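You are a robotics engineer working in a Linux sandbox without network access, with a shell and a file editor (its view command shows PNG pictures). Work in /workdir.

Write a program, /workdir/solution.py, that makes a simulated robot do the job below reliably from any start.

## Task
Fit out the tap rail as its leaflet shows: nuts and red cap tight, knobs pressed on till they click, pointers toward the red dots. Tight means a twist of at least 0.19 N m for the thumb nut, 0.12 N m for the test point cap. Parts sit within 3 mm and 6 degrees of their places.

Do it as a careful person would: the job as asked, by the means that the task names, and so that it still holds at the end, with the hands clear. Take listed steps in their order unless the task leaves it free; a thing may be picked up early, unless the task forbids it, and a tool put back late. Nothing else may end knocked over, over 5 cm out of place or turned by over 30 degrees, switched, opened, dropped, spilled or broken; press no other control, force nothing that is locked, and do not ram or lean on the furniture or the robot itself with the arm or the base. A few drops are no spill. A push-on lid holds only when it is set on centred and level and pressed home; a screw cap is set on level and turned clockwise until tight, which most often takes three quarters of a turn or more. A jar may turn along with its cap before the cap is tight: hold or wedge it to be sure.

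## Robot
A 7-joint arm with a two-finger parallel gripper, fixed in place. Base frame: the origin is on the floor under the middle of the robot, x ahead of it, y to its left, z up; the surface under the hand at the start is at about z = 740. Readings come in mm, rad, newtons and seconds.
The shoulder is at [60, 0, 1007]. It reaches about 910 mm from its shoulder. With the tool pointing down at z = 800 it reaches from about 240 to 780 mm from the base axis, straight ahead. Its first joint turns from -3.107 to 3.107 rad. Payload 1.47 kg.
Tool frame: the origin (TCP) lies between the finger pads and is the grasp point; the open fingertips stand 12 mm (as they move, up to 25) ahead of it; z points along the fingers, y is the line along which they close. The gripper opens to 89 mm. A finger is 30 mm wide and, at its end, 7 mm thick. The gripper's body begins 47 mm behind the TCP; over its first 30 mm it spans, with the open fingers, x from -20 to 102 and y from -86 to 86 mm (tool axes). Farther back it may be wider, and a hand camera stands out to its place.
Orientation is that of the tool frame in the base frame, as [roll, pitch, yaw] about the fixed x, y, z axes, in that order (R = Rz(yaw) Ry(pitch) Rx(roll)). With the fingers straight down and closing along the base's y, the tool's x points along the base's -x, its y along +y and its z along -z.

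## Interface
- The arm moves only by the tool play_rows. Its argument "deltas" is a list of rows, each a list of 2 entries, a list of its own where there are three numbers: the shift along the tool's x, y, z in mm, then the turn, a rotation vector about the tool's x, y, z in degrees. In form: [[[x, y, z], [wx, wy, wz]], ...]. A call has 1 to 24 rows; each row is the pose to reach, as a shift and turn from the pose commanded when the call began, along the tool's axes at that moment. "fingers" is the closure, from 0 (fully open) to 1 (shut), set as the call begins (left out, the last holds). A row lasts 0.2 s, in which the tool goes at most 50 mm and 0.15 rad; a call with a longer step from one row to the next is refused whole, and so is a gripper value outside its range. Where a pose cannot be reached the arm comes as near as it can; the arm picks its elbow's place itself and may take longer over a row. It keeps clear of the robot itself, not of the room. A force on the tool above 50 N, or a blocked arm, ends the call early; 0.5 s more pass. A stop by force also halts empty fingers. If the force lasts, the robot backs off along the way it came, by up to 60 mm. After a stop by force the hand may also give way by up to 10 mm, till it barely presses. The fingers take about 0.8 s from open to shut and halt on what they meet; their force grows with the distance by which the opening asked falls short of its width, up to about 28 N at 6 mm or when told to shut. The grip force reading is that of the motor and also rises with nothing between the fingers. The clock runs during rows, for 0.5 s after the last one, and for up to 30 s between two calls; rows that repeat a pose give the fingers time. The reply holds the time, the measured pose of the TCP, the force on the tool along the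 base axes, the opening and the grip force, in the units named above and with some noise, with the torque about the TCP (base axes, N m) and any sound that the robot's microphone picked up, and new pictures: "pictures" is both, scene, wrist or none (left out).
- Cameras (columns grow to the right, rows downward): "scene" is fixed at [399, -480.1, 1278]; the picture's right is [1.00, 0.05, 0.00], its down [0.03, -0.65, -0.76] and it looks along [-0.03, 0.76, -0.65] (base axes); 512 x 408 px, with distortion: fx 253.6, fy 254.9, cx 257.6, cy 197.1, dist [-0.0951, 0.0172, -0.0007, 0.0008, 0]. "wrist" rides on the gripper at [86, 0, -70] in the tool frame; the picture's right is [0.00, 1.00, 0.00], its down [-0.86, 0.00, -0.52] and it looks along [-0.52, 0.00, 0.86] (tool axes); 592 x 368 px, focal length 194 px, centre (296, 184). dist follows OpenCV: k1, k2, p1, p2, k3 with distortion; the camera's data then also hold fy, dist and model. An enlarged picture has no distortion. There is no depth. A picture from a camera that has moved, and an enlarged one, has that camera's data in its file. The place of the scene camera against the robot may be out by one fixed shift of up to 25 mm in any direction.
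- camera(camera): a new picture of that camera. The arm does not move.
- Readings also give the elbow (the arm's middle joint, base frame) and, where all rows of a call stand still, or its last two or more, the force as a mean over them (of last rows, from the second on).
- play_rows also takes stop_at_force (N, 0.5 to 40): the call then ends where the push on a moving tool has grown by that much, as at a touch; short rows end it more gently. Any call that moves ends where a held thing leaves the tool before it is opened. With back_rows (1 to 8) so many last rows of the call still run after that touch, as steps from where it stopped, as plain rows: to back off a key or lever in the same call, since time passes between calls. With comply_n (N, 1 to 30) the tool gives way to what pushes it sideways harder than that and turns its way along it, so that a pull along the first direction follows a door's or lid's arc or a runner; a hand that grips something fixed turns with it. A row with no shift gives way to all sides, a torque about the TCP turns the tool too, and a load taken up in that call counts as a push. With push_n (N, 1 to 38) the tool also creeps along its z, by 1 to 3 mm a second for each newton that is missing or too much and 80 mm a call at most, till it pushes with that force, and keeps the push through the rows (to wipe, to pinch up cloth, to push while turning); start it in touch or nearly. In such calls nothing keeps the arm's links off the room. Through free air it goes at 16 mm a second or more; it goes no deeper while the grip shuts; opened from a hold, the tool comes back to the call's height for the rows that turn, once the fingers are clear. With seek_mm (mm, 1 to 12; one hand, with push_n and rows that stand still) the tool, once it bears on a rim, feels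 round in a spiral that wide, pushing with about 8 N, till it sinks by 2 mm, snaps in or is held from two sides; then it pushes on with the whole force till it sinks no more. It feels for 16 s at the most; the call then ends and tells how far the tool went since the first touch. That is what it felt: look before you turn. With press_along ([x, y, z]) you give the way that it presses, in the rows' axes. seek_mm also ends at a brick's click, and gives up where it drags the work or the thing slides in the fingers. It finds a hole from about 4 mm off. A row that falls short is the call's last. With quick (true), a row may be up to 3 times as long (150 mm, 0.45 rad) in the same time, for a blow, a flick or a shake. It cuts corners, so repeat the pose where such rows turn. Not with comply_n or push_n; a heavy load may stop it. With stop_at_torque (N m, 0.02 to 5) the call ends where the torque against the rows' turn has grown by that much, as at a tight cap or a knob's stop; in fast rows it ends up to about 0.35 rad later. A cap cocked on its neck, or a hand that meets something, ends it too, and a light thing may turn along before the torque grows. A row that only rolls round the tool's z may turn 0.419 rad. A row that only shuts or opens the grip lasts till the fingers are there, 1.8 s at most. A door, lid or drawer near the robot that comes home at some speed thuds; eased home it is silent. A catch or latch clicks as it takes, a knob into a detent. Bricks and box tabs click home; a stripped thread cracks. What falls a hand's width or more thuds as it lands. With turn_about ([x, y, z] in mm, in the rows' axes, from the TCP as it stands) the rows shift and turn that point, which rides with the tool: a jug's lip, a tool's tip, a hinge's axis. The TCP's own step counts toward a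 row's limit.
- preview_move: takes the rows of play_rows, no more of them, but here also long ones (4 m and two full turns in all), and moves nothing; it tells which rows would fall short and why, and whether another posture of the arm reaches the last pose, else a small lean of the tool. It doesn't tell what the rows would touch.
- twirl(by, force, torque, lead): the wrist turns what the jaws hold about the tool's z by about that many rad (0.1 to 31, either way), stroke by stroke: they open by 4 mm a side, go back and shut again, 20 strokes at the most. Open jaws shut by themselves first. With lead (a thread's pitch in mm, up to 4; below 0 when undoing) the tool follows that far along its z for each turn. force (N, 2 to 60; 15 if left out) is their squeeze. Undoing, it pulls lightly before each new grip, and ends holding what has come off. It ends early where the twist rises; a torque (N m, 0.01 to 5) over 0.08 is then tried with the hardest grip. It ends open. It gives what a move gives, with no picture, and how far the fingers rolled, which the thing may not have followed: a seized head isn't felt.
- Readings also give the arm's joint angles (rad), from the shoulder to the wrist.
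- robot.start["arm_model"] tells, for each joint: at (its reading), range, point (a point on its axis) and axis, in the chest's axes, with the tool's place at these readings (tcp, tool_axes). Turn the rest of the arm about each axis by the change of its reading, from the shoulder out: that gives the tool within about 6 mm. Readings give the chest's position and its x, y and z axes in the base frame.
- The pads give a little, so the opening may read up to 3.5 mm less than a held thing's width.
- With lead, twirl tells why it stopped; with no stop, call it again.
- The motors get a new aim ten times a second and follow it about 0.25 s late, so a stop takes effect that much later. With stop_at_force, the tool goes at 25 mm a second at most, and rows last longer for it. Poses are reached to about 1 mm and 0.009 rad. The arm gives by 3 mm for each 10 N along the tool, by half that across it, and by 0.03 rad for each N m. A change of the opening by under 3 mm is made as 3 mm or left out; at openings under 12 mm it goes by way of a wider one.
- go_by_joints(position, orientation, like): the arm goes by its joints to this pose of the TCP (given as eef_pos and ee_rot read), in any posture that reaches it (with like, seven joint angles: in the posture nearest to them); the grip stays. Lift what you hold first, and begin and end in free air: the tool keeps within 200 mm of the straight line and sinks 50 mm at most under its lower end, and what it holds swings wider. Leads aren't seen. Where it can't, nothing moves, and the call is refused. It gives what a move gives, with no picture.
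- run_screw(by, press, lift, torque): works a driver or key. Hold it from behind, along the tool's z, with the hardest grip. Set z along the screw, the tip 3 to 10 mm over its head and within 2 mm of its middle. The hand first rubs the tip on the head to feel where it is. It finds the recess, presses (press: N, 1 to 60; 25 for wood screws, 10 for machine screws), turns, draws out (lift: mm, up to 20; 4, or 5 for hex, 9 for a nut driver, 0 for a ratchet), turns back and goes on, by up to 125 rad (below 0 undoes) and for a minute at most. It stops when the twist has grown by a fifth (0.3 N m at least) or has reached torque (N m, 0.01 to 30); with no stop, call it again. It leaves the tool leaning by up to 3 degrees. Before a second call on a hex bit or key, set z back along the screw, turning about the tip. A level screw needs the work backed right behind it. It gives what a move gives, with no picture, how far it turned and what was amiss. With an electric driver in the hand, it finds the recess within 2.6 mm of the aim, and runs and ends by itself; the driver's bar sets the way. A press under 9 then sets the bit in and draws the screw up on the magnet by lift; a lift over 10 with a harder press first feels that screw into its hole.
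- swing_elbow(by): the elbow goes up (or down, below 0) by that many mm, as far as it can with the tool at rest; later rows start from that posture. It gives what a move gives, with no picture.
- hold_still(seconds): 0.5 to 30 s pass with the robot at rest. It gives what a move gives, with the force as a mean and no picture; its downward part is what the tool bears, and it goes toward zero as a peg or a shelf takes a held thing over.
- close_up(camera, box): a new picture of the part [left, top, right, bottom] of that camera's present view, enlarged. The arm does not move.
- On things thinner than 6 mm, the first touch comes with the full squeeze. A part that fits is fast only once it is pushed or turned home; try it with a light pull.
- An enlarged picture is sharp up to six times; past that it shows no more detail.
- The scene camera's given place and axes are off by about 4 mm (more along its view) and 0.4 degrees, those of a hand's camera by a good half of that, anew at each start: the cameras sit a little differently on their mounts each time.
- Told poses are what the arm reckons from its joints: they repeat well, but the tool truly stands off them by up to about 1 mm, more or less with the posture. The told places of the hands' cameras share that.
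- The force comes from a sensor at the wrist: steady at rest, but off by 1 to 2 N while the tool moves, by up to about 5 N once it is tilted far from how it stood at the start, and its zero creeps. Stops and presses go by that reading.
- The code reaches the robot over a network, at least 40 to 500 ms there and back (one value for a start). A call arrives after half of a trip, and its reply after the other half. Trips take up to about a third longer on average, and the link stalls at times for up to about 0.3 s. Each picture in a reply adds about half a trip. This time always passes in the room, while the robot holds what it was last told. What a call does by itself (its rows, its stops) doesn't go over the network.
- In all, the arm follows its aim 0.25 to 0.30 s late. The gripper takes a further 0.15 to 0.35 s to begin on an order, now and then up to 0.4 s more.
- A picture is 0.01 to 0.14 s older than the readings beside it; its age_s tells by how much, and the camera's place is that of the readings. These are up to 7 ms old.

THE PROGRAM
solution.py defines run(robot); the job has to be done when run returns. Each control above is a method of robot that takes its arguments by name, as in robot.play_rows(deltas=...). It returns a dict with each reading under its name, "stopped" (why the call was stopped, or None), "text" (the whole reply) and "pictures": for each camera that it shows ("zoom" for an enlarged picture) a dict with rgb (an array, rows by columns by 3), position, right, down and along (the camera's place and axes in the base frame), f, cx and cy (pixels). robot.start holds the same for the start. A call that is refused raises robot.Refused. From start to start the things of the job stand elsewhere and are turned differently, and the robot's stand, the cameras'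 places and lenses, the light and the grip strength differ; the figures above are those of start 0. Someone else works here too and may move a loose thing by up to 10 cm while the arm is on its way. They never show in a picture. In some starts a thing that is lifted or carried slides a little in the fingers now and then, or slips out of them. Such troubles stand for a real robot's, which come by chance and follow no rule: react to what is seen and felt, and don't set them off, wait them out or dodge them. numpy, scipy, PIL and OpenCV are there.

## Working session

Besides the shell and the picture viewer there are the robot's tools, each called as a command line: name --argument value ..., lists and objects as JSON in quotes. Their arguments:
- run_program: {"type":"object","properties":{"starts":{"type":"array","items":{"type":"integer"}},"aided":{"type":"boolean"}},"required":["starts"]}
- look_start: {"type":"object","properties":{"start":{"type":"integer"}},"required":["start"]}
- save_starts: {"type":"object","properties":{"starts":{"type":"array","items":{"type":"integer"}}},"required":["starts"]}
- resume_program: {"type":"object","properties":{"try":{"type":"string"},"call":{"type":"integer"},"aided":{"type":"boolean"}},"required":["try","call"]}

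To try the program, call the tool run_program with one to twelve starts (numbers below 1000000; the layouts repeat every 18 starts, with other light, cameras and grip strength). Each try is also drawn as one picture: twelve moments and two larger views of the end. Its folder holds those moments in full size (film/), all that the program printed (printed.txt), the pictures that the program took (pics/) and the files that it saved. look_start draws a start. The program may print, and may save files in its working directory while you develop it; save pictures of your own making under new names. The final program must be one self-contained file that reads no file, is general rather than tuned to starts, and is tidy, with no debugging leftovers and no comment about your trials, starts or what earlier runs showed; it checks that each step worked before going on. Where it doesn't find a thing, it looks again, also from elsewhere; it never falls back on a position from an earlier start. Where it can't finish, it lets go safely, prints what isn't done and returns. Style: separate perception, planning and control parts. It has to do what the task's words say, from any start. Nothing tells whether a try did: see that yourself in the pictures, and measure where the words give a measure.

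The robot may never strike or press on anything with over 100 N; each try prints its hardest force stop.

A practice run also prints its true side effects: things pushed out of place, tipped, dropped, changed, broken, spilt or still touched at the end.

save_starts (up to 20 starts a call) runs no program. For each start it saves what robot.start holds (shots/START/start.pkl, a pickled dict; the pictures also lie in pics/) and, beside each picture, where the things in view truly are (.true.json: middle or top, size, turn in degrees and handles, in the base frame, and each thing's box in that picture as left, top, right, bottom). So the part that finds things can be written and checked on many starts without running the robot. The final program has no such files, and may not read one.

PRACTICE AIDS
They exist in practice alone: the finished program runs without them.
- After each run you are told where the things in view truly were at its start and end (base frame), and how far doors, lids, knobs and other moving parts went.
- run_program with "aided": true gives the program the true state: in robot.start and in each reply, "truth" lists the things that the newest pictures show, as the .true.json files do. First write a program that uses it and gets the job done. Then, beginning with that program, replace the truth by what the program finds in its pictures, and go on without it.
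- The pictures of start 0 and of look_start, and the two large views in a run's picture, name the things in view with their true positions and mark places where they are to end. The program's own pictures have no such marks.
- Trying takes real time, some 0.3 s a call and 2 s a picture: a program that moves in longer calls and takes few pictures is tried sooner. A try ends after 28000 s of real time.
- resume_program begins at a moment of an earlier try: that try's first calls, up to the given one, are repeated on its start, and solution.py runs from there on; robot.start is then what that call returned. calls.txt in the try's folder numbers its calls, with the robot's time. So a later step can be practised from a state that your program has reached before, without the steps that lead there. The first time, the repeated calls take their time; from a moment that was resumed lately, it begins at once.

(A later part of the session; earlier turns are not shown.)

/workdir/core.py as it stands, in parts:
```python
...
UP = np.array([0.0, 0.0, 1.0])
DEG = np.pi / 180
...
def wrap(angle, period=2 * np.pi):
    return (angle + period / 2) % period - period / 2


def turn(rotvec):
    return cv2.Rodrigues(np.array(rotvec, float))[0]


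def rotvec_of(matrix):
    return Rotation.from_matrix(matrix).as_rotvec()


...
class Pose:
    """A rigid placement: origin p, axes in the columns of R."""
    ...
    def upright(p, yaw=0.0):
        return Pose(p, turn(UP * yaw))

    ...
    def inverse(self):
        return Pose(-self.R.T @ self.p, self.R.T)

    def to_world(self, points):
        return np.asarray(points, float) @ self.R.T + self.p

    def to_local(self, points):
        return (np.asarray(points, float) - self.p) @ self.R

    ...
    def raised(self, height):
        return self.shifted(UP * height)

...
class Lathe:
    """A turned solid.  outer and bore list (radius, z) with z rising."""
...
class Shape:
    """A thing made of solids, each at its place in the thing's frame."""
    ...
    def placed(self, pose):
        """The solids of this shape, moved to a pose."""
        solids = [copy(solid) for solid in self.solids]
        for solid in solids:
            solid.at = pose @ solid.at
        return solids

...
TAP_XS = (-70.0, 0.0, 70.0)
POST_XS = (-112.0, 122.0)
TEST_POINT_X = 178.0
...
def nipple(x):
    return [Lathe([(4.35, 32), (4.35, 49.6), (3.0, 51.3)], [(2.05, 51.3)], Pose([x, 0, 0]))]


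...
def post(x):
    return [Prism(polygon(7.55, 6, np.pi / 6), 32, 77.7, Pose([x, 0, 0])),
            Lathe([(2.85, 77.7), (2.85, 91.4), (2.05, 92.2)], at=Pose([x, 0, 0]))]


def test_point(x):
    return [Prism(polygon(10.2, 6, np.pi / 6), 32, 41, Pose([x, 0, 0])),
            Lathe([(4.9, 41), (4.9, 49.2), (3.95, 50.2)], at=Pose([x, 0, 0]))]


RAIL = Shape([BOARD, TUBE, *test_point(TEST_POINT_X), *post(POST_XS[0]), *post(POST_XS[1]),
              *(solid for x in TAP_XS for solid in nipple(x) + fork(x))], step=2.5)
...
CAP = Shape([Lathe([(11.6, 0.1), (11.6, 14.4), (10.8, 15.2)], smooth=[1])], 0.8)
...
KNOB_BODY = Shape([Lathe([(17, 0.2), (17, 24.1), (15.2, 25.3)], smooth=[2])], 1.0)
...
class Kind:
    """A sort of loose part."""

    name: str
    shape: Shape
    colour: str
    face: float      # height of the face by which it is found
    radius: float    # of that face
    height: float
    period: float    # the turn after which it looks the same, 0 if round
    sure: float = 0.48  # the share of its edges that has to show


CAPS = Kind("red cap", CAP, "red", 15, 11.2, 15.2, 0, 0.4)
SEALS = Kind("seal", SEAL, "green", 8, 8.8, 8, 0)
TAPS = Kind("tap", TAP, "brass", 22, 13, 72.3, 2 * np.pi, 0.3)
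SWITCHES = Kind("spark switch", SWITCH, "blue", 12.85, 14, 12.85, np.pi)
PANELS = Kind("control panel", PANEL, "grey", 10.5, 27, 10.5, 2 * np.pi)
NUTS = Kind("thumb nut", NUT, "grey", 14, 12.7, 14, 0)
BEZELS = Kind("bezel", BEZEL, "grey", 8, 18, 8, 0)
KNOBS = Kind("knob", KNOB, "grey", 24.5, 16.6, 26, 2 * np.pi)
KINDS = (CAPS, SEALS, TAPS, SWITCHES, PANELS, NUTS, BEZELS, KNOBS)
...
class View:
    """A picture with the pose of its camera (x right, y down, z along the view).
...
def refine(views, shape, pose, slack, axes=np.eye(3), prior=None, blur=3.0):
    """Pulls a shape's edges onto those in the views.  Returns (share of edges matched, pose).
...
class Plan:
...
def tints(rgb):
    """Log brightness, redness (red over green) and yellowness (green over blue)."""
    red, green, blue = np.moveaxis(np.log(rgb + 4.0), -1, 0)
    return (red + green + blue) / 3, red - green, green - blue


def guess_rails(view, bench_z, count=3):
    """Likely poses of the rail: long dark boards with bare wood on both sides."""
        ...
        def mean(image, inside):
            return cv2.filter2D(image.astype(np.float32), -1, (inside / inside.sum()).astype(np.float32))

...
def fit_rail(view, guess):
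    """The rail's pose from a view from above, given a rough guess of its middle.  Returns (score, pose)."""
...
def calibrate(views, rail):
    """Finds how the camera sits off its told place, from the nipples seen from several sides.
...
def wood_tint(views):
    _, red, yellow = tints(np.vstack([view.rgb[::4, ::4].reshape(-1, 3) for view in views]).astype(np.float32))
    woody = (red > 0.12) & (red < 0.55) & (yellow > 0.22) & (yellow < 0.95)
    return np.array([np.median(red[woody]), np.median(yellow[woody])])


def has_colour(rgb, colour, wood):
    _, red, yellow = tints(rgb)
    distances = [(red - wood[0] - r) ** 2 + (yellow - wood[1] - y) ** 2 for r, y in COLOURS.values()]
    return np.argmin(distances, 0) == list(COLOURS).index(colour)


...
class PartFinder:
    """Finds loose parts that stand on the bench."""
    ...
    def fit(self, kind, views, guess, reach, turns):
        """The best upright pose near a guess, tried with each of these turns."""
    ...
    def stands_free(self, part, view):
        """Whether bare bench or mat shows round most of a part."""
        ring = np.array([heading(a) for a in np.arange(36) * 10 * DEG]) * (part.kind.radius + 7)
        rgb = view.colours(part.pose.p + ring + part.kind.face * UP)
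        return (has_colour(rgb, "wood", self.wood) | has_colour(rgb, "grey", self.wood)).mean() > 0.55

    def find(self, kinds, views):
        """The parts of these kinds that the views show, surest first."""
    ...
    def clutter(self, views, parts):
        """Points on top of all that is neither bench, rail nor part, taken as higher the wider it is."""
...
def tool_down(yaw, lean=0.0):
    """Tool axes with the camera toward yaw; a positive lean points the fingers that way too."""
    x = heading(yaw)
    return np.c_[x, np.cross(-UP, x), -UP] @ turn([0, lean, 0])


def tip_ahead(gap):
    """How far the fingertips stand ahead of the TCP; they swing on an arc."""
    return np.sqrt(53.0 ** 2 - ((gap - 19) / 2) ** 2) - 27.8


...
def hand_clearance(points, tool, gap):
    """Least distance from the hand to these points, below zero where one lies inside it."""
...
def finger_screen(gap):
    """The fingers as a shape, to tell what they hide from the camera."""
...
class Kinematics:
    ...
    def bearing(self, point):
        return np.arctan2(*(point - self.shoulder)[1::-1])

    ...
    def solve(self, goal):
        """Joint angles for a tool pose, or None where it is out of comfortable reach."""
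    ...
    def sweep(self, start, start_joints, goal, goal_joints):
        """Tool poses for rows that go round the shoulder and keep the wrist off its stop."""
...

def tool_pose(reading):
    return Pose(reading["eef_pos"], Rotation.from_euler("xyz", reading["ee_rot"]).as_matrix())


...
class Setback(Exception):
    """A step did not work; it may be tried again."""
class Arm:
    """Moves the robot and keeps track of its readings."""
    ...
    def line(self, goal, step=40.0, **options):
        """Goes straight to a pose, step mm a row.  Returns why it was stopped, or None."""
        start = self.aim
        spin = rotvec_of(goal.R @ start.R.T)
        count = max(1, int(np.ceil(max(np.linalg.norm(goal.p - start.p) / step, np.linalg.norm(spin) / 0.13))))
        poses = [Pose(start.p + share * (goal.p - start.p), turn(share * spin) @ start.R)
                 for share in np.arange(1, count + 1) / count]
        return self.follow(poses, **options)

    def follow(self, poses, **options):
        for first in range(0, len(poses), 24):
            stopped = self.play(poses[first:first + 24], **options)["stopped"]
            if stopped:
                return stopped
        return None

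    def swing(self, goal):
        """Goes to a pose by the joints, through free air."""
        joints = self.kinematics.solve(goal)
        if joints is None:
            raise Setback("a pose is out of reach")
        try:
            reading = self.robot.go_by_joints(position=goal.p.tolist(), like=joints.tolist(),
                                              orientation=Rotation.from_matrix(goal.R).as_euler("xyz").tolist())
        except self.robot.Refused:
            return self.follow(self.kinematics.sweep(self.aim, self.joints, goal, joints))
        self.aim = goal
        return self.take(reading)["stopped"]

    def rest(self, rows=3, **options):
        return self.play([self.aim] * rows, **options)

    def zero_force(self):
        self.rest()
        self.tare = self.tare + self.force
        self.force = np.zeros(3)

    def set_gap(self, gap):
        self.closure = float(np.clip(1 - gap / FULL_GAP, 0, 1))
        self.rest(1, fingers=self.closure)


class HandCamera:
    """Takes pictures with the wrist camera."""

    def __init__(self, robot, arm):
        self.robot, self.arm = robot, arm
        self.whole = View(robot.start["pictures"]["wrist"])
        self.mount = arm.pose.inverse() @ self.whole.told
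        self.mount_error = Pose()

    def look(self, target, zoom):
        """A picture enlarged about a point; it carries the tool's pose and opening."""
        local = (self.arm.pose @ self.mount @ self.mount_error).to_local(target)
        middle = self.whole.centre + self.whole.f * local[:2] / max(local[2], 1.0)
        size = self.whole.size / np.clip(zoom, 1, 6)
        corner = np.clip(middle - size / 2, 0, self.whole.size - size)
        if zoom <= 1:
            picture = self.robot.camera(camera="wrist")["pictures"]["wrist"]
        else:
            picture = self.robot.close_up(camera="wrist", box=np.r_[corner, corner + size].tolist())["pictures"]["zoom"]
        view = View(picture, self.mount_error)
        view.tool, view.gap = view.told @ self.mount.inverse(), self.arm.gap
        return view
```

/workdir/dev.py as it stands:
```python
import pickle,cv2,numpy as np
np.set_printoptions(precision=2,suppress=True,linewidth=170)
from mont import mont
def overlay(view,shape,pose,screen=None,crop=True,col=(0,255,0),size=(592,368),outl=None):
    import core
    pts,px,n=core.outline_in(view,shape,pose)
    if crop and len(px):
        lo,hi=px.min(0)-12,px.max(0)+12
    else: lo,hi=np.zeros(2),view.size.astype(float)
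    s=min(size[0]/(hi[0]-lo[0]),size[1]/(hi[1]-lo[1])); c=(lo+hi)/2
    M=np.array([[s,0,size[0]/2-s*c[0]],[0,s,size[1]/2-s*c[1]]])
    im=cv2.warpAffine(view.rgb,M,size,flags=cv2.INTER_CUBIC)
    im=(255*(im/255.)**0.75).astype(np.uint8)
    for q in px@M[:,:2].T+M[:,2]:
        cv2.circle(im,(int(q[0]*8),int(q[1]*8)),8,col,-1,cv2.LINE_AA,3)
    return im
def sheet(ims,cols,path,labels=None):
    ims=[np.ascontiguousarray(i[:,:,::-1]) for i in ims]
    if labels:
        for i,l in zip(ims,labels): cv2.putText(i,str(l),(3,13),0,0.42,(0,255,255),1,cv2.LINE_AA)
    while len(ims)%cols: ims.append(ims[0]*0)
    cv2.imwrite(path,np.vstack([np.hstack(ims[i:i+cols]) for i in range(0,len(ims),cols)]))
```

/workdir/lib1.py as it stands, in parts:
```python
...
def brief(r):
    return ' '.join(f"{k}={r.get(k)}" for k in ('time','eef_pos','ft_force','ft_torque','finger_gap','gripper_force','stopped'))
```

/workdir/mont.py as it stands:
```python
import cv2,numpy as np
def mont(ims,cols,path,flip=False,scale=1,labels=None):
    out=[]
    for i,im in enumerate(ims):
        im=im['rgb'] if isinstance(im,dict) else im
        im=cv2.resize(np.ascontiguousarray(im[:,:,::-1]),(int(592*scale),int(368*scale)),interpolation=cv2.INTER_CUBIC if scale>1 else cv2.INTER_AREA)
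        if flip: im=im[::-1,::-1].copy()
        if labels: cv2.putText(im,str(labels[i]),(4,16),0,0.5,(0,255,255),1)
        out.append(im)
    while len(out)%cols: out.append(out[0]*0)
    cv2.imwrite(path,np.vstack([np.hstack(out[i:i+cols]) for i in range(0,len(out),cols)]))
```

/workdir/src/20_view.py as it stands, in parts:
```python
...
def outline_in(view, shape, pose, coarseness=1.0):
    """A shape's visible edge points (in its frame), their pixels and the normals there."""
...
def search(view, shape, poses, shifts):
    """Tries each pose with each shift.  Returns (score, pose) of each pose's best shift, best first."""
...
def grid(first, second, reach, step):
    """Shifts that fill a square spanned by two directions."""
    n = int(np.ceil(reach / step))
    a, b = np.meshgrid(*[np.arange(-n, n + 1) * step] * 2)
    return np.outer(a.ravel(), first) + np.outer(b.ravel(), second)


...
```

```bash
cd /workdir && python3 - <<'E'
p='src/26_parts.py'; s=open(p).read()
s=s.replace('''        return (has_colour(rgb, "wood", self.wood) | has_colour(rgb, "grey", self.wood)).mean() > 0.55
''','''        light = tints(rgb)[0]
        even = abs(light - np.median(light)) < 0.08
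        return (has_colour(rgb, "wood", self.wood) | has_colour(rgb, "grey", self.wood) & even).mean() > 0.55
''')
open(p,'w').write(s)
p='src/12_things.py'; s=open(p).read()
s=s.replace("sure: float = 0.48","sure: float = 0.53")
open(p,'w').write(s)
E
cat > src/34_plans.py <<'E'
@dataclass(frozen=True)
class Grip:
    """How a kind of part is held."""

    width: float         # between the pads
    tips: float          # height of the fingertips over the part's foot
    turns: tuple = ()    # the tool's yaws in the part's frame; any if empty
    along: float = 0.0   # the grip's place on the part's x axis
    room: float = 14.0   # how much wider the fingers open to come and go


GRIPS = {CAPS: Grip(23.2, 4), SEALS: Grip(18, 2.5), TAPS: Grip(7.8, 30, room=18),
         SWITCHES: Grip(30.7, 4, (np.pi / 2, -np.pi / 2)), PANELS: Grip(54, 2.8, (0, np.pi), 5),
         NUTS: Grip(26, 4), BEZELS: Grip(37, 2.5, room=12), KNOBS: Grip(34, 8)}


@dataclass(frozen=True, eq=False)
class Seat:
    """Where a part belongs on the rail."""

    kind: Kind
    x: float
    z: float         # of the part's foot when it is home
    entry: float     # of the part's foot when it meets its pin
    pin: Shape       # what it goes on to

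    @property
    def pose(self):
        return Pose([self.x, 0, self.z])

    @property
    def name(self):
        return f"{self.kind.name} at x = {self.x:.0f} on the rail"


TAP_Z = 40.0
SPINDLE_TOP = TAP_Z + TAPS.height


def spindles(*xs):
    return [Lathe([(3.9, SPINDLE_TOP - 22), (3.9, SPINDLE_TOP - 1.4), (2.5, SPINDLE_TOP)], at=Pose([x, 0, 0]))
            for x in xs]


SEATS = [Seat(CAPS, TEST_POINT_X, 41, 50.2, Shape(test_point(TEST_POINT_X), 0.6)),
         *(Seat(SEALS, x, 32, 51.3, Shape(nipple(x), 0.6)) for x in TAP_XS),
         *(Seat(TAPS, x, TAP_Z, 51.3, Shape(nipple(x), 0.6)) for x in TAP_XS),
         *(Seat(SWITCHES, x, 61.6, SPINDLE_TOP - 3.9, Shape(spindles(x), 0.6)) for x in TAP_XS),
         Seat(PANELS, 0, 69.7, SPINDLE_TOP - 8, Shape(spindles(*TAP_XS) + post(POST_XS[0]) + post(POST_XS[1]), 0.8)),
         *(Seat(NUTS, x, 80.2, 92.2, Shape(post(x)[1:], 0.5)) for x in POST_XS),
         *(Seat(BEZELS, x, 80.2, SPINDLE_TOP, Shape(spindles(x), 0.6)) for x in TAP_XS),
         *(Seat(KNOBS, x, 89, SPINDLE_TOP, Shape(spindles(x), 0.6)) for x in TAP_XS)]


class Bench:
    """What is known of the things on the bench."""

    def __init__(self, rail):
        self.rail = rail
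        self.fitted = []
        self.parts = []
        self.clutter = np.zeros((0, 3))

    @property
    def level(self):
        return self.rail.p[2]

    def assembly(self, without=None):
        """The rail with what is fitted to it so far."""
        return Shape(RAIL.solids + [solid for seat in self.fitted if seat is not without
                                    for solid in seat.kind.shape.placed(seat.pose)], 2.0)

    def obstacles(self, without=None):
        """Points on top of the rail and the parts."""
        things = [(RAIL, self.rail)] + [(seat.kind.shape, self.rail @ seat.pose) for seat in self.fitted
                                        if seat is not without]
        things += [(part.kind.shape, part.pose) for part in self.parts if part is not without]
        return np.vstack([pose.to_world(shape.summits) for shape, pose in things])


def grip_pose(kind, pose, yaw, lean=0.0):
    """The tool's pose that holds a part which stands at this pose."""
    grip, axes = GRIPS[kind], tool_down(yaw, lean)
    inset = 15 - 8 * min(1, lean / (12 * DEG))
    tip = pose.to_world([grip.along, 0, grip.tips + inset * np.sin(lean)])
    return Pose(tip - axes @ [inset - 15, 0, tip_ahead(grip.width)], axes)


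class Planner:
    """Chooses how the hand comes at things."""

    APPROACH = 80.0

    def __init__(self, kinematics, bench):
        self.kinematics, self.bench = kinematics, bench

    def merit(self, tool, gap, obstacles):
        """How well a tool pose suits; None where it would hit something known or is out of reach."""
        clear = hand_clearance(obstacles, tool, gap)
        if clear < 1.5:
            return None
        joints = [self.kinematics.solve(tool.raised(height)) for height in (0, self.APPROACH)]
        if joints[0] is None or joints[1] is None:
            return None
        return min(clear, 10) + 0.4 * min(hand_clearance(self.bench.clutter, tool, gap), 8) - 1.2 * abs(joints[0][6])

    def yaws(self, kind, pose):
        turns = GRIPS[kind].turns or np.arange(0, 360, 10) * DEG
        return [pose.yaw + t for t in turns]

    def holds(self, kind, pose, lean=0.0, without=None):
        """The ways to hold a part at a pose, as {index of the yaw: (merit, tool pose)}."""
        grip, obstacles = GRIPS[kind], self.bench.obstacles(without)
        obstacles = obstacles[np.linalg.norm((obstacles - pose.p)[:, :2], axis=1) < 170]
        tools = [grip_pose(kind, pose, yaw, lean) for yaw in self.yaws(kind, pose)]
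        merits = [self.merit(tool, grip.width + grip.room, obstacles) for tool in tools]
        return {i: (merit, tool) for i, (merit, tool) in enumerate(zip(merits, tools)) if merit is not None}

    def transfer(self, part, goal, lean=0.0):
        """The best tool poses to take a part and to set it at the goal, or None."""
        takes = self.holds(part.kind, part.pose, lean, part)
        leaves = self.holds(part.kind, goal, lean, part) if takes else {}
        keyed = part.kind.period > np.pi
        pairs = [(takes[i][0] + 1.5 * leaves[j][0], i, j) for i in takes for j in leaves if i == j or not keyed]
        if not pairs:
            return None
        _, i, j = max(pairs)
        return takes[i][1], leaves[j][1]

    def viewpoint(self, target, distance, yaws=(0, 30, -30, 60, -60)):
        """A reachable tool pose that looks down on a point."""
        for yaw in yaws:
            for lean in (18, 10, 26, 0, 34, -10, 42):
                axes = tool_down(self.bench.rail.yaw + np.pi / 2 + yaw * DEG, lean * DEG)
                tool = viewpoint(target, axes, distance, 18 * DEG)
                if self.kinematics.solve(tool) is not None:
                    return tool
        return None


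E
python3 - <<'E'
p='/workdir/src/40_arm.py'; s=open(p).read()
s=s.replace('''        view.tool, view.gap = view.told @ self.mount.inverse(), self.arm.gap
''','''        view.tool = view.told @ self.mount.inverse()
        view.screens = [(finger_screen(self.arm.gap), view.tool)]
''').replace("it carries the tool's pose and opening.","it carries the tool's pose.")
open(p,'w').write(s)
E
cat > src/44_job.py <<'E'
class Fitter:
    """Does the job, part by part."""

    BENCH_GUESS = 740.0
    CRUISE = 135.0
    # Turn and lean of the tool (degrees), distance, angle of sight and aim along the rail.
    CALIBRATION_VIEWS = ((0, 0, 170, 10, 0), (0, -20, 170, 30, 0), (60, 0, 140, 30, -35), (130, 0, 150, 25, -35),
                         (90, 25, 200, 20, 35), (0, 10, 320, 18, 0), (-60, 0, 140, 30, 35), (-130, 0, 150, 25, 35),
                         (-90, -20, 200, 25, -35))

    def __init__(self, robot):
        self.robot = robot
        self.arm = Arm(robot)
        self.kinematics = self.arm.kinematics
        self.camera = HandCamera(robot, self.arm)
        self.bench = self.planner = self.finder = None
        self.held = None

    # Getting to know the bench

    def find_rail(self):
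        for guess in guess_rails(View(self.robot.start["pictures"]["scene"]), self.BENCH_GUESS):
            yaw = guess.yaw + np.pi / 2
            yaw += np.pi * (np.cos(yaw - self.kinematics.bearing(guess.p)) < 0)
            self.arm.swing(viewpoint(guess.p, tool_down(yaw, 18 * DEG), 350, 18 * DEG))
            score, rail = fit_rail(self.camera.look(guess.p, 1.6), guess)
            if score > 0.4:
                return rail
        raise Setback("the rail was not found")

    def calibration_views(self, rail):
        views = []
        for yaw, lean, distance, sight, x in self.CALIBRATION_VIEWS:
            target = rail.to_world([x, 0, 50])
            tool = viewpoint(target, tool_down(rail.yaw + np.pi / 2 + yaw * DEG, lean * DEG), distance, sight * DEG)
            tool.p[2] = max(tool.p[2], rail.p[2] + 165)
            if self.kinematics.solve(tool) is not None:
                self.arm.swing(tool)
                views.append(self.camera.look(target, max(2.6, distance / 80)))
        return views

    def survey(self, rows=(85, -170)):
        views = []
        for i, y in enumerate(rows):
            for x in (-290, 0, 290)[::1 - i % 2 * 2]:
                target = self.bench.rail.to_world([x, y, 0])
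                tool = self.planner.viewpoint(target, 340)
                if tool is not None:
                    self.arm.swing(tool)
                    views.append(self.camera.look(target, 1.8))
        self.finder = PartFinder(self.bench.rail, wood_tint(views))
        self.bench.parts = self.finder.find(KINDS, views)
        self.bench.clutter = self.finder.clutter(views, self.bench.parts)

    def prepare(self):
        rail = self.find_rail()
        self.camera.mount_error, rail, misfit = calibrate(self.calibration_views(rail), rail)
        print("rail", rail.p, rail.yaw / DEG, misfit, self.camera.mount_error.p, rotvec_of(self.camera.mount_error.R) * 100)
        self.bench = Bench(rail)
        self.planner = Planner(self.kinematics, self.bench)
        self.survey()
        print([(p.kind.name, round(p.score, 2)) for p in self.bench.parts])

    # Moving about

    def travel(self, goal):
        """Rises, goes over everything on the bench and comes down on a pose."""
        arm = self.arm
        hang = tip_ahead(arm.gap) + (GRIPS[self.held].tips if self.held else 0)
        ends = []
        for pose in (arm.aim, goal):
            rise = max(0.0, self.bench.level + self.CRUISE + hang - pose.p[2])
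            while rise > 0 and self.kinematics.solve(pose.raised(rise)) is None:
                rise = max(0.0, rise - 15)
            ends.append(pose.raised(rise))
        joints = self.kinematics.solve(ends[1])
        if joints is None:
            raise Setback("a pose is out of reach")
        path = between(arm.aim, ends[0]) + self.kinematics.sweep(ends[0], arm.joints, ends[1], joints)
        stopped = arm.follow(path + between(ends[1], goal))
        if stopped:
            raise Setback(f"the arm was stopped on its way: {stopped}")

    # Taking a part

    def pick(self, part, tool):
        arm, kind, grip = self.arm, part.kind, GRIPS[part.kind]
        self.travel(tool.raised(Planner.APPROACH))
        arm.set_gap(grip.width + grip.room)
        high = self.camera.look(part.pose.p + 0.5 * kind.height * UP, 1.3 if kind is PANELS else 2.5)
        seen = self.finder.fit(kind, [high], part.pose, 6, np.array([-6, 0, 6]) * DEG if kind.period else [0])
        print("  seen", round(seen.score, 2), seen.pose.p - part.pose.p, wrap(seen.pose.yaw - part.pose.yaw) / DEG)
        pose = Pose.upright([*seen.pose.p[:2], self.bench.level], seen.pose.yaw)
        tool = pose @ part.pose.inverse() @ tool
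        arm.line(tool.raised(kind.height - grip.tips + 8))
        print("  down", arm.line(tool, 5, stop_at_force=5))
        low = self.camera.look(part.pose.p + 0.5 * kind.height * UP, 1.3 if kind is PANELS else 3.5)
        shape = KNOB_BODY if kind is KNOBS else kind.shape
        score, pose = refine([high, low], shape, pose, np.array([2, 2, 2, 0, 0, 0.05 * (kind.period > 0 and kind is not KNOBS)]), blur=8)
        print("  two views", round(score, 2), pose.p, arm.pose.to_local(pose.p))
        arm.set_gap(0)
        arm.rest(2)
        print("  grip", arm.gap, arm.reading["gripper_force"], arm.force)
        self.held = kind
        self.bench.parts.remove(part)
        self.in_hand = arm.pose.inverse() @ pose
        arm.line(tool.raised(Planner.APPROACH))


E
python3 - <<'E'
p='/workdir/src/30_arm_model.py'; s=open(p).read()
s=s.replace('''def tool_pose(reading):''','''def between(start, goal, step=40.0):
    """Tool poses for the rows of a straight move; none if there is no way to go."""
    spin = rotvec_of(goal.R @ start.R.T)
    count = int(np.ceil(max(np.linalg.norm(goal.p - start.p) / step, np.linalg.norm(spin) / 0.13) - 1e-3))
    return [Pose(start.p + share * (goal.p - start.p), turn(share * spin) @ start.R)
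            for share in np.arange(1, count + 1) / max(count, 1)]


def tool_pose(reading):''')
open(p,'w').write(s)
p='/workdir/src/40_arm.py'; s=open(p).read()
a=s.index("        start = self.aim\n        spin"); b=s.index("    def follow")
s=s[:a]+"        return self.follow(between(self.aim, goal, step), **options)\n\n"+s[b:]
open(p,'w').write(s)
E
cat > devrun.py <<'E'

# ---- development harness ----
import pickle, os, io
np.set_printoptions(precision=2, suppress=True, linewidth=170)
class _P(pickle.Pickler):
    def persistent_id(self, o):
        if o is _ROBOT[0]: return 'robot'
        for i,k in enumerate(KINDS):
            if o is k: return 'k%d'%i
        for i,k in enumerate(SEATS):
            if o is k: return 's%d'%i
        if isinstance(o,type) and globals().get(o.__name__) is o and o.__module__==__name__: return 'c'+o.__name__
class _U(pickle.Unpickler):
    def persistent_load(self, i):
        return _ROBOT[0] if i=='robot' else {'k':KINDS,'s':SEATS}[i[0]][int(i[1:])] if i[0] in 'ks' else globals()[i[1:]]
_ROBOT=[None]
def dump(o,name):
    with open(name,'wb') as f: _P(f).dump(o)
def load(name): return _U(open(name,'rb')).load()
def checkpoint(job,tag):
    job.arm.rest(1)
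    dump(job,'ck_%s.pkl'%tag); print('checkpoint',tag,job.arm.reading['time'])
E
cat > exp.py <<'E'
def run(robot):
    _ROBOT[0]=robot
    job=Fitter(robot); job.prepare(); checkpoint(job,'prep')
    print(os.path.exists('/workdir/core.py'), os.getcwd())
    seat=SEATS[0]; part=[p for p in job.bench.parts if p.kind is seat.kind][0]
    take,leave=job.planner.transfer(part,job.bench.rail@seat.pose)
    job.pick(part,take); job.travel(leave.raised(30)); checkpoint(job,'cap')
    job.camera.look(job.bench.rail.to_world([178,0,55]),3)
E
cat > mkexp <<'E'
#!/bin/bash
cd /workdir; ./mkcore; cat core.py devrun.py exp.py > solution.py; python3 -m pyflakes solution.py 2>/dev/null | head; python3 -c "import solution"
E
chmod +x mkexp; ./mkexp; ./py tmp/d.py 4 | cut -c1-150
```

```text
start 4 time 14.0
   red cap 0.83 @9,-72
   seal 0.83 ok3.0|0.79 ok2.1|0.76 ok1.9
   tap 0.67 ok1.7/-1|0.49 ok1.3/1|0.37 ok1.5/-2
   spark switch 0.87 ok1.1/1|0.81 ok0.6/0|0.77 ok0.8/1
   control panel 0.92 ok1.7/0
   thumb nut 0.82 @-82,-130|0.80 @-98,-248
   bezel 0.80 ok2.2|0.79 ok0.5|0.74 ok2.0
   knob 0.85 ok1.1/0|0.83 ok1.9/0|0.82 ok1.6/-2
```

run_program --starts '[0]'

```text
start 0: the program ran to its end; ended at 110 s after 46 calls; force stops 0; side effects: rail cap is still touched; picture: runs/011_start0/film.png
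truly, at the start (base frame, mm): tap seal middle [527.0, 81.0, 744.0], turned 171.0 degrees; gas tap middle [403.0, 159.0, 776.0], turned 63.0 degrees; spark switch middle [693.0, -119.0, 746.0], turned -149.0 degrees; bezel middle [475.0, -59.0, 744.0], turned -173.0 degrees; tap seal middle [475.0, 177.0, 744.0], turned -173.0 degrees; gas tap middle [558.0, 278.0, 776.0], turned -160.0 degrees; spark switch middle [755.0, -149.0, 746.0], turned -118.0 degrees; bezel middle [507.0, 1.0, 744.0], turned -18.0 degrees; tap seal middle [412.0, 267.0, 744.0], turned 102.0 degrees; gas tap middle [702.0, 264.0, 776.0], turned -140.0 degrees; spark switch middle [407.0, 60.0, 746.0], turned -143.0 degrees; bezel middle [515.0, -194.0, 744.0], turned -81.0 degrees; control panel middle [713.0, 55.0, 745.0], turned -88.0 degrees; control knob middle [507.0, -288.0, 753.0], turned 78.0 degrees; control knob middle [704.0, -270.0, 753.0], turned -100.0 degrees; control knob middle [656.0, -211.0, 753.0], turned -20.0 degrees
truly, at the end (base frame, mm): tap seal middle [527.0, 81.0, 744.0], turned 171.0 degrees; gas tap middle [403.0, 159.0, 776.0], turned 63.0 degrees; spark switch middle [693.0, -119.0, 746.0], turned -149.0 degrees; bezel middle [475.0, -59.0, 744.0], turned -173.0 degrees; tap seal middle [475.0, 177.0, 744.0], turned -173.0 degrees; gas tap middle [558.0, 278.0, 776.0], turned -160.0 degrees; spark switch middle [755.0, -149.0, 746.0], turned -118.0 degrees; bezel middle [507.0, 1.0, 744.0], turned -18.0 degrees; spark switch middle [407.0, 60.0, 746.0], turned -143.0 degrees; bezel middle [515.0, -194.0, 744.0], turned -81.0 degrees; control panel middle [713.0, 55.0, 745.0], turned -88.0 degrees; control knob middle [507.0, -288.0, 753.0], turned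 78.0 degrees; control knob middle [704.0, -270.0, 753.0], turned -100.0 degrees; control knob middle [656.0, -211.0, 753.0], turned -20.0 degrees; thumb nut middle [631.0, 260.0, 747.0], turned 39.0 degrees; thumb nut middle [362.0, 298.0, 747.0], turned -26.0 degrees
rail [594.78  14.33 740.1 ] -90.04583277565028 0.16890914398017387 [-0.02 -0.52  3.48] [-0.37 -0.32  0.45]
[('knob', np.float64(0.81)), ('knob', np.float64(0.79)), ('knob', np.float64(0.76)), ('control panel', np.float64(0.85)), ('bezel', np.float64(0.83)), ('bezel', np.float64(0.8)), ('bezel', np.float64(0.76)), ('thumb nut', np.float64(0.74)), ('seal', np.float64(0.72)), ('seal', np.float64(0.72)), ('seal', np.float64(0.7)), ('spark switch', np.float64(0.68)), ('spark switch', np.float64(0.67)), ('spark switch', np.float64(0.64)), ('thumb nut', np.float64(0.59)), ('red cap', np.float64(0.56)), ('tap', np.float64(0.56)), ('tap', np.float64(0.45)), ('tap', np.float64(0.4))]
checkpoint prep 84.8
True /workdir/runs/011_start0
  seen 0.7 [0.49 0.16 0.32] -4.8344431158245454e-12
  down None
  two views 0.66 [477.45 264.25 739.66] [-0.02 -0.05 29.54]
  grip 22.9 27.6 [-0.16 -0.07 -0.06]
checkpoint cap 108.8
```

```bash
cd /workdir && cat >> src/44_job.py <<'E'
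    # Setting a part on its pin

    def sight_held(self, view):
        """Where the held part is in the hand.  Returns (score, pose in the tool's frame)."""
        shape = KNOB_BODY if self.held is KNOBS else self.held.shape
        expected = view.tool @ self.in_hand
        spin = 0.03 if self.held in (TAPS, PANELS, SWITCHES) else 0
        score, pose = refine([view], shape, expected, np.array([1.5, 1.5, 0.15, 0, 0, spin]), expected.R, blur=8)
        return score, view.tool.inverse() @ pose

    def sight_pin(self, seat, views):
        """The rail's pose as this seat's pin shows it."""
        rail = self.bench.rail
        for view in views:
            view.screens = view.screens[:1] + [(self.held.shape, view.tool @ self.in_hand)]
        _, rail = refine(views, self.bench.assembly(), rail, np.array([2, 2, 1, 0, 0, 0]), blur=8)
        print("  assembly", round(_, 2), rail.p - self.bench.rail.p)
        for view in views:
            view.screens.append((self.bench.assembly(), rail.raised(-0.6)))
            view.screens.pop()
        return refine(views, seat.pin, rail, np.array([1, 1, 0.7, 0, 0, 0]), blur=5)

    def align(self, seat, tool):
        """Brings the held part just over its pin.  Returns the tool's pose with the part at home."""
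        arm = self.arm
        over = seat.entry - seat.z + 14
        target = self.bench.rail.to_world([seat.x, 0, seat.entry + 8])
        zoom = 1.3 if seat.kind is PANELS else 3
        self.travel(tool.raised(over + 55))
        views = [self.camera.look(target, zoom)]
        arm.line(tool.raised(over))
        views.append(self.camera.look(target, zoom))
        score, in_hand = self.sight_held(views[1])
        print("  held", round(score, 2), in_hand.p, in_hand.p - self.in_hand.p)
        self.in_hand = in_hand
        score, rail = self.sight_pin(seat, views)
        print("  pin", round(score, 2), rail.p - self.bench.rail.p)
        self.views, self.seen_rail = views, rail
        home = rail @ seat.pose
        part = tool @ in_hand
        spin = wrap(home.yaw - part.yaw, seat.kind.period) if seat.kind.period else 0.0
        axes = turn(UP * spin) @ tool.R
        return Pose(home.p - axes @ in_hand.p, axes)


E
cat >> devrun.py <<'E'
def resume(robot,path):
    _ROBOT[0]=robot
    job=load('/workdir/runs/'+path)
    return job
def show(job,name,items):
    import sys; sys.path.insert(0,'/workdir')
    ims=[]
    for view,shape,pose in items:
        pts,px,n=outline_in(view,shape,pose)
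        im=cv2.resize(view.rgb,None,fx=1,fy=1)[:,:,::-1].copy()
        for q in px: cv2.circle(im,(int(q[0]*8),int(q[1]*8)),6,(0,255,0),-1,cv2.LINE_AA,3)
        ims.append(im)
    while len(ims)%2: ims.append(ims[0]*0)
    cv2.imwrite(name,np.vstack([np.hstack(ims[i:i+2]) for i in range(0,len(ims),2)]))
def say(job,tag=''):
    a=job.arm; r=a.reading
    print('   ',tag,'t',r['time'],'z',round(a.pose.p[2]-job.bench.level,1),'aim',a.aim.p-a.pose.p,'F',a.force,'T',r['ft_torque'],'gap',a.gap,r['gripper_force'],'stop',r['stopped'],{k:v for k,v in r.items() if k not in ('stopped', 'text', 'time', 'eef_pos', 'ee_rot', 'ft_force', 'ft_torque', 'finger_gap', 'gripper_force', 'joint angles', 'elbow', 'chest position', 'chest axes', 'pictures', 'arm_model','mean force')})
def graft(job):
    pass
E
cat > exp.py <<'E'
def run(robot):
    job=resume(robot,'011_start0/ck_cap.pkl'); arm=job.arm
    seat=SEATS[0]
    home=job.align(seat,arm.aim.raised(-30))
    v=job.views
    a=[(v[0],seat.pin,job.seen_rail),(v[1],seat.pin,job.seen_rail)]
    show(job,'o.png',a)
    v[1].screens=v[1].screens[:1]; show(job,'o2.png',[(v[1],CAP,v[1].tool@job.in_hand)])
    arm.line(home.raised(seat.entry-seat.z+3)); arm.zero_force(); say(job)
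    arm.line(home,1.0,stop_at_force=4); say(job,'down'); arm.rest(); say(job)
    print('foot',(arm.pose@job.in_hand).p-job.seen_rail.to_world([seat.x,0,0]))
    job.camera.look(job.bench.rail.to_world([178,0,55]),4)
    checkpoint(job,'capon')
    r=robot.twirl(by=12,force=15,torque=0.2,lead=1.0); arm.take(r); print(r['text']); say(job)
    job.camera.look(job.bench.rail.to_world([178,0,55]),4)
E
./mkexp; tail -3 runs/011_start0/calls.txt
```

```text
44 107.6 s play_rows
45 108.8 s play_rows
46 109.2 s close_up
```

resume_program --try "011_start0" --call 45

```text
start 0: the program ran to its end; ended at 147 s after 12 calls; force stops 0; side effects: none; picture: runs/012_start0/film.png
truly, at the start (base frame, mm): tap seal middle [527.0, 81.0, 744.0], turned 171.0 degrees; gas tap middle [403.0, 159.0, 776.0], turned 63.0 degrees; spark switch middle [693.0, -119.0, 746.0], turned -149.0 degrees; bezel middle [475.0, -59.0, 744.0], turned -173.0 degrees; tap seal middle [475.0, 177.0, 744.0], turned -173.0 degrees; gas tap middle [558.0, 278.0, 776.0], turned -160.0 degrees; spark switch middle [755.0, -149.0, 746.0], turned -118.0 degrees; bezel middle [507.0, 1.0, 744.0], turned -18.0 degrees; tap seal middle [412.0, 267.0, 744.0], turned 102.0 degrees; gas tap middle [702.0, 264.0, 776.0], turned -140.0 degrees; spark switch middle [407.0, 60.0, 746.0], turned -143.0 degrees; bezel middle [515.0, -194.0, 744.0], turned -81.0 degrees; control panel middle [713.0, 55.0, 745.0], turned -88.0 degrees; control knob middle [507.0, -288.0, 753.0], turned 78.0 degrees; control knob middle [704.0, -270.0, 753.0], turned -100.0 degrees; control knob middle [656.0, -211.0, 753.0], turned -20.0 degrees
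truly, at the end (base frame, mm): tap seal middle [527.0, 81.0, 744.0], turned 171.0 degrees; gas tap middle [403.0, 159.0, 776.0], turned 63.0 degrees; spark switch middle [700.0, -118.0, 746.0], turned -154.0 degrees; bezel middle [475.0, -59.0, 744.0], turned -173.0 degrees; tap seal middle [475.0, 177.0, 744.0], turned -173.0 degrees; gas tap middle [558.0, 278.0, 776.0], turned -160.0 degrees; spark switch middle [755.0, -149.0, 746.0], turned -118.0 degrees; bezel middle [507.0, 1.0, 744.0], turned -18.0 degrees; spark switch middle [407.0, 60.0, 746.0], turned -143.0 degrees; bezel middle [515.0, -194.0, 744.0], turned -81.0 degrees; control panel middle [713.0, 55.0, 745.0], turned -88.0 degrees; control knob middle [507.0, -288.0, 753.0], turned 78.0 degrees; control knob middle [704.0, -270.0, 753.0], turned -100.0 degrees; control knob middle [656.0, -211.0, 753.0], turned -20.0 degrees; thumb nut middle [631.0, 260.0, 747.0], turned 39.0 degrees; thumb nut middle [362.0, 298.0, 747.0], turned -26.0 degrees
  held 0.57 [-1.71 -0.3  29.64] [-2.02 -0.09  0.11]
  assembly 0.48 [ 0.2  -0.15 -0.55]
  pin 0.45 [ 0.02 -0.12 -0.23]
     t 119.5 z 83.8 aim [-0.01 -0.41 -0.7 ] F [0. 0. 0.] T [-0.01, -0.06, 0.01] gap 22.9 27.6 stop None {"joints allow a turn about the tool's z of": [3.491, -3.316]}
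    down t 121.8 z 79.8 aim [-0.51 -0.51 -0.7 ] F [0.14 0.08 0.3 ] T [0.0, -0.01, 0.0] gap 22.9 28.0 stop stopped in row 7: the force on the tool changed by as much as was asked; the commanded pose now lies on the row's line, as far along as the tool got {"joints allow a turn about the tool's z of": [3.491, -3.316], 'stopped in row 7': "the force on the tool changed by as much as was asked; the commanded pose now lies on the row's line, as far along as the tool got"}
     t 123.4 z 79.8 aim [-0.61 -0.51 -0.7 ] F [0.03 0.   0.08] T [0.02, -0.02, -0.01] gap 22.9 27.3 stop None {"joints allow a turn about the tool's z of": [3.491, -3.316]}
foot [ 0.57  0.55 50.39]
checkpoint capon 125.1
time: 145.8
eef_pos: [595.6, -164.6, 817.6]
ee_rot: [3.14, -0.002, -0.529]
ft_force: [-0.1, -0.1, -0.1]
mean force: [-0.2, -0.1, -0.08]
ft_torque: [0.02, -0.02, 0.0]
finger_gap: 0.0
gripper_force: 22.5
joint angles: [0.106, 0.525, -0.454, 1.84, 0.297, 0.843, 0.037]
elbow: [249.0, -3.1, 1237.2]
chest position: [0.1, 0.1, 1006.9]
chest axes: [[1.0, 0.0, 0.0], [0.0, 1.0, 0.0], [0.0, 0.0, 1.0]]
fingers rolled: 3.142
strokes: 2
stopped: the grip shut on nothing
     t 145.8 z 77.5 aim [ 0.39 -0.31  0.7 ] F [ 0.14 -0.02 -0.08] T [0.02, -0.02, 0.0] gap 0.0 22.5 stop the grip shut on nothing {'fingers rolled': 3.142, 'strokes': 2}
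```

View /workdir/runs/012_start0/o.png

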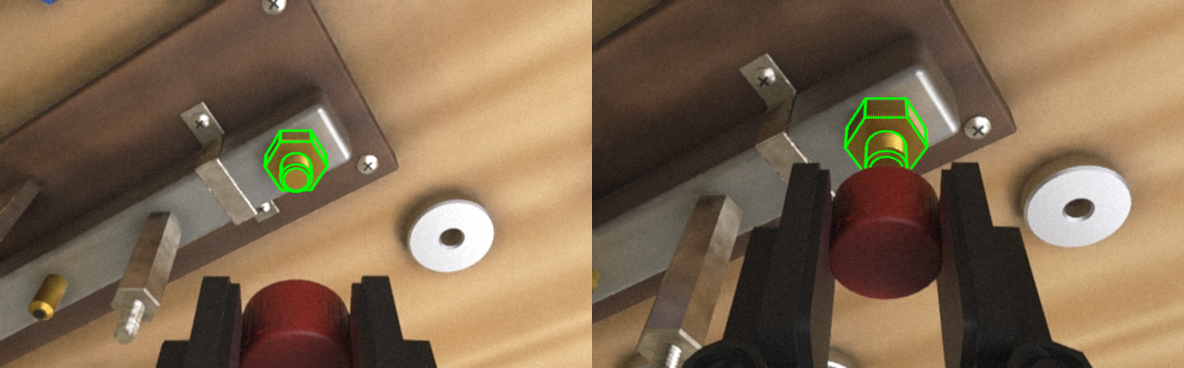

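```bash
cd /workdir && ls runs/012_start0/pics runs/011_start0/pics | tail -50; python3 - <<'E'
import cv2,glob,numpy as np
f=sorted(glob.glob('runs/012_start0/pics/*.png'))[-2:]+['runs/012_start0/o2.png']+sorted(glob.glob('runs/011_start0/pics/*.png'))[-2:-1]
ims=[cv2.imread(x)[:368,:592] for x in f]
cv2.imwrite('tmp/a.png',np.vstack([np.hstack(ims[:2]),np.hstack(ims[2:])]))
E
```

```text
000_wrist.json
000_wrist.png
002_zoom.json
002_zoom.png
005_zoom.json
005_zoom.png
007_zoom.json
007_zoom.png
010_zoom.json
010_zoom.png
012_zoom.json
012_zoom.png
015_zoom.json
015_zoom.png
017_zoom.json
017_zoom.png
020_zoom.json
020_zoom.png
022_zoom.json
022_zoom.png
025_zoom.json
025_zoom.png
028_zoom.json
028_zoom.png
030_zoom.json
030_zoom.png
033_zoom.json
033_zoom.png
035_zoom.json
035_zoom.png
038_zoom.json
038_zoom.png
040_zoom.json
040_zoom.png
046_zoom.json
046_zoom.png
049_zoom.json
049_zoom.png
058_zoom.json
058_zoom.png

runs/012_start0/pics:
061_zoom.json
061_zoom.png
063_zoom.json
063_zoom.png
069_zoom.json
069_zoom.png
074_zoom.json
074_zoom.png
```

View /workdir/tmp/a.png

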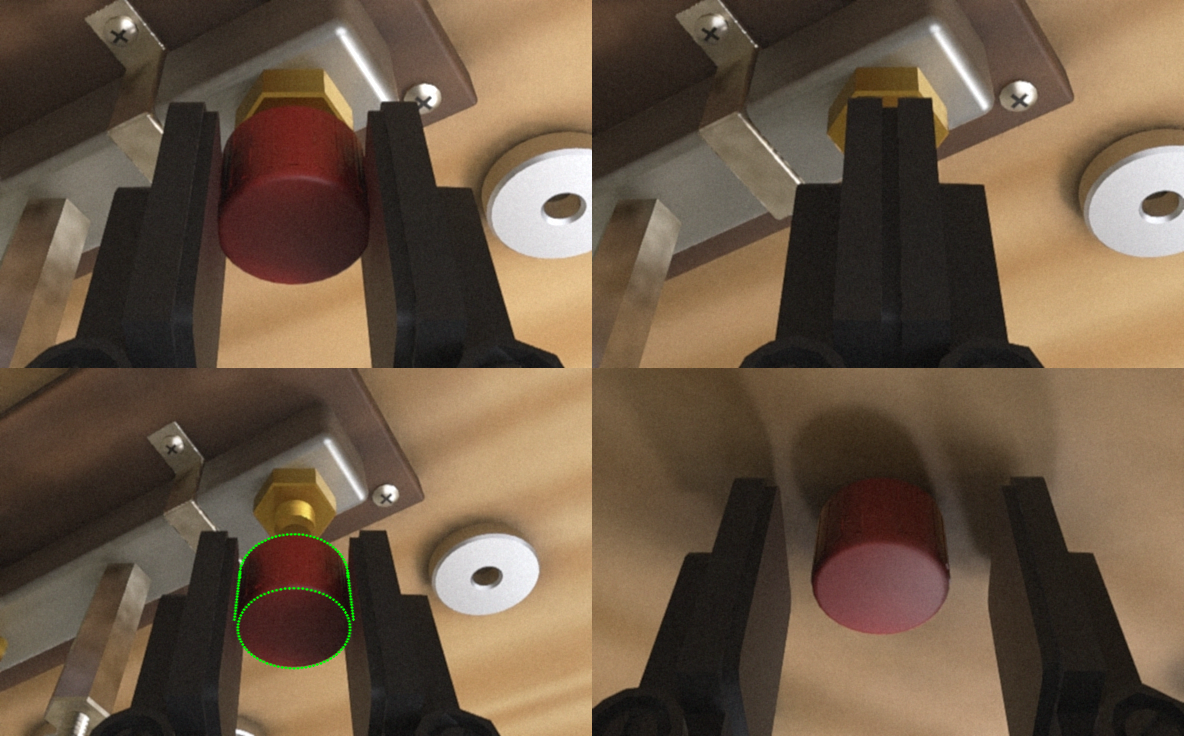

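```bash
cd /workdir && cat runs/011_start0/pics/049_zoom.json; echo; cat runs/011_start0/pics/058_zoom.json; echo; cat > tmp/pv.py <<'E'
from core import *
from dev import *
import json,sys,solution
def pic(path,err):
    j=json.load(open(path+'.json')); j['rgb']=cv2.imread(path+'.png')[:,:,::-1]
    j.setdefault('position',j.get('pos'))
    return View(j,err)
def job_of(path):
    solution._ROBOT[0]=object()
    return solution.load('/workdir/runs/'+path)
E
cat > tmp/t.py <<'E'
from tmp.pv import *
job=job_of('011_start0/ck_cap.pkl')
print(job.in_hand.p)
E
./py tmp/t.py
```

```text
{"position": [553.0, 306.3, 838.1], "right": [0.5007, -0.8657, -0.0002], "down": [-0.74, -0.4281, 0.5187], "along": [-0.4491, -0.2596, -0.8549], "f": 681.0, "cx": 294.1, "cy": 36.4, "age_s": 0.077}
{"position": [670.6, -205.7, 909.7], "right": [-0.4949, -0.869, -0.0002], "down": [-0.7432, 0.4233, 0.5181], "along": [-0.4501, 0.2565, -0.8553], "f": 583.4, "cx": 287.9, "cy": 130.5, "age_s": 0.076}
[ 0.31 -0.21 29.54]
```

View /workdir/runs/012_start0/film.png

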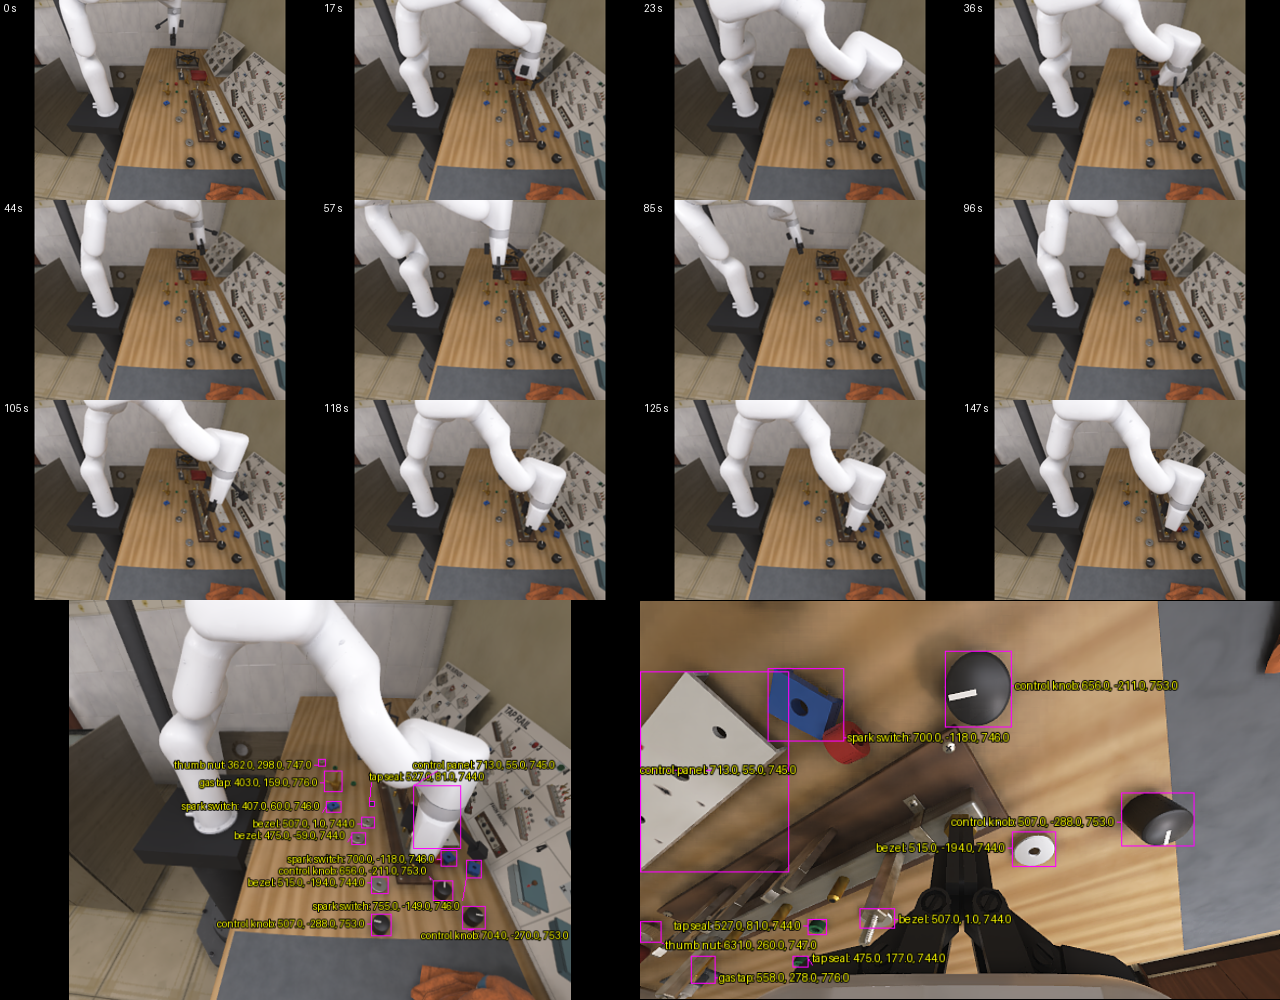

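```bash
cd /workdir && cat > tmp/t.py <<'E'
from tmp.pv import *
job=job_of('011_start0/ck_cap.pkl'); err=job.camera.mount_error; mount=job.camera.mount
ims=[];lab=[]
for f,gap in (('011_start0/pics/049_zoom',37),('011_start0/pics/058_zoom',23),('012_start0/pics/063_zoom',23),('012_start0/pics/069_zoom',23)):
    v=pic('runs/'+f,err); tool=v.told@mount.inverse(); v.screens=[(finger_screen(gap),tool)]
    e=tool@job.in_hand
    for sl in ([2,2,0.1,0,0,0],[3,3,3,0,0,0],[3,3,3,0.1,0.1,0]):
        r=search(v,CAP,[e],grid(tool.R[:,0],tool.R[:,1],4,0.3))
        sc,p=refine([v],CAP,r[0][1],np.array(sl),tool.R,blur=5)
        q=tool.inverse()@p
        print(f,round(sc,2),q.p,q.R[:,2])
    ims.append(overlay(v,CAP,p))
sheet(ims,2,'tmp/a.png')
E
./py tmp/t.py
```

```text
011_start0/pics/049_zoom 0.63 [-1.63 -1.77 29.55] [-0. -0. -1.]
011_start0/pics/049_zoom 0.63 [-1.81 -1.77 29.73] [-0. -0. -1.]
011_start0/pics/049_zoom 0.67 [-1.49 -1.91 29.58] [-0.01  0.02 -1.  ]
011_start0/pics/058_zoom 0.56 [-1.62 -0.31 29.59] [-0. -0. -1.]
011_start0/pics/058_zoom 0.6 [-2.44 -0.33 30.48] [-0. -0. -1.]
011_start0/pics/058_zoom 0.62 [-2.14 -0.28 30.34] [-0.02 -0.01 -1.  ]
012_start0/pics/063_zoom 0.56 [-1.68 -0.3  29.59] [-0. -0. -1.]
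012_start0/pics/063_zoom 0.62 [-2.69 -0.32 30.7 ] [-0. -0. -1.]
012_start0/pics/063_zoom 0.63 [-2.45 -0.27 30.58] [-0.01 -0.01 -1.  ]
012_start0/pics/069_zoom 0.5 [-1.57 -0.22 29.58] [-0. -0. -1.]
012_start0/pics/069_zoom 0.53 [-2.33 -0.29 30.34] [-0. -0. -1.]
012_start0/pics/069_zoom 0.55 [-1.93 -0.24 30.09] [-0.01 -0.01 -1.  ]
```

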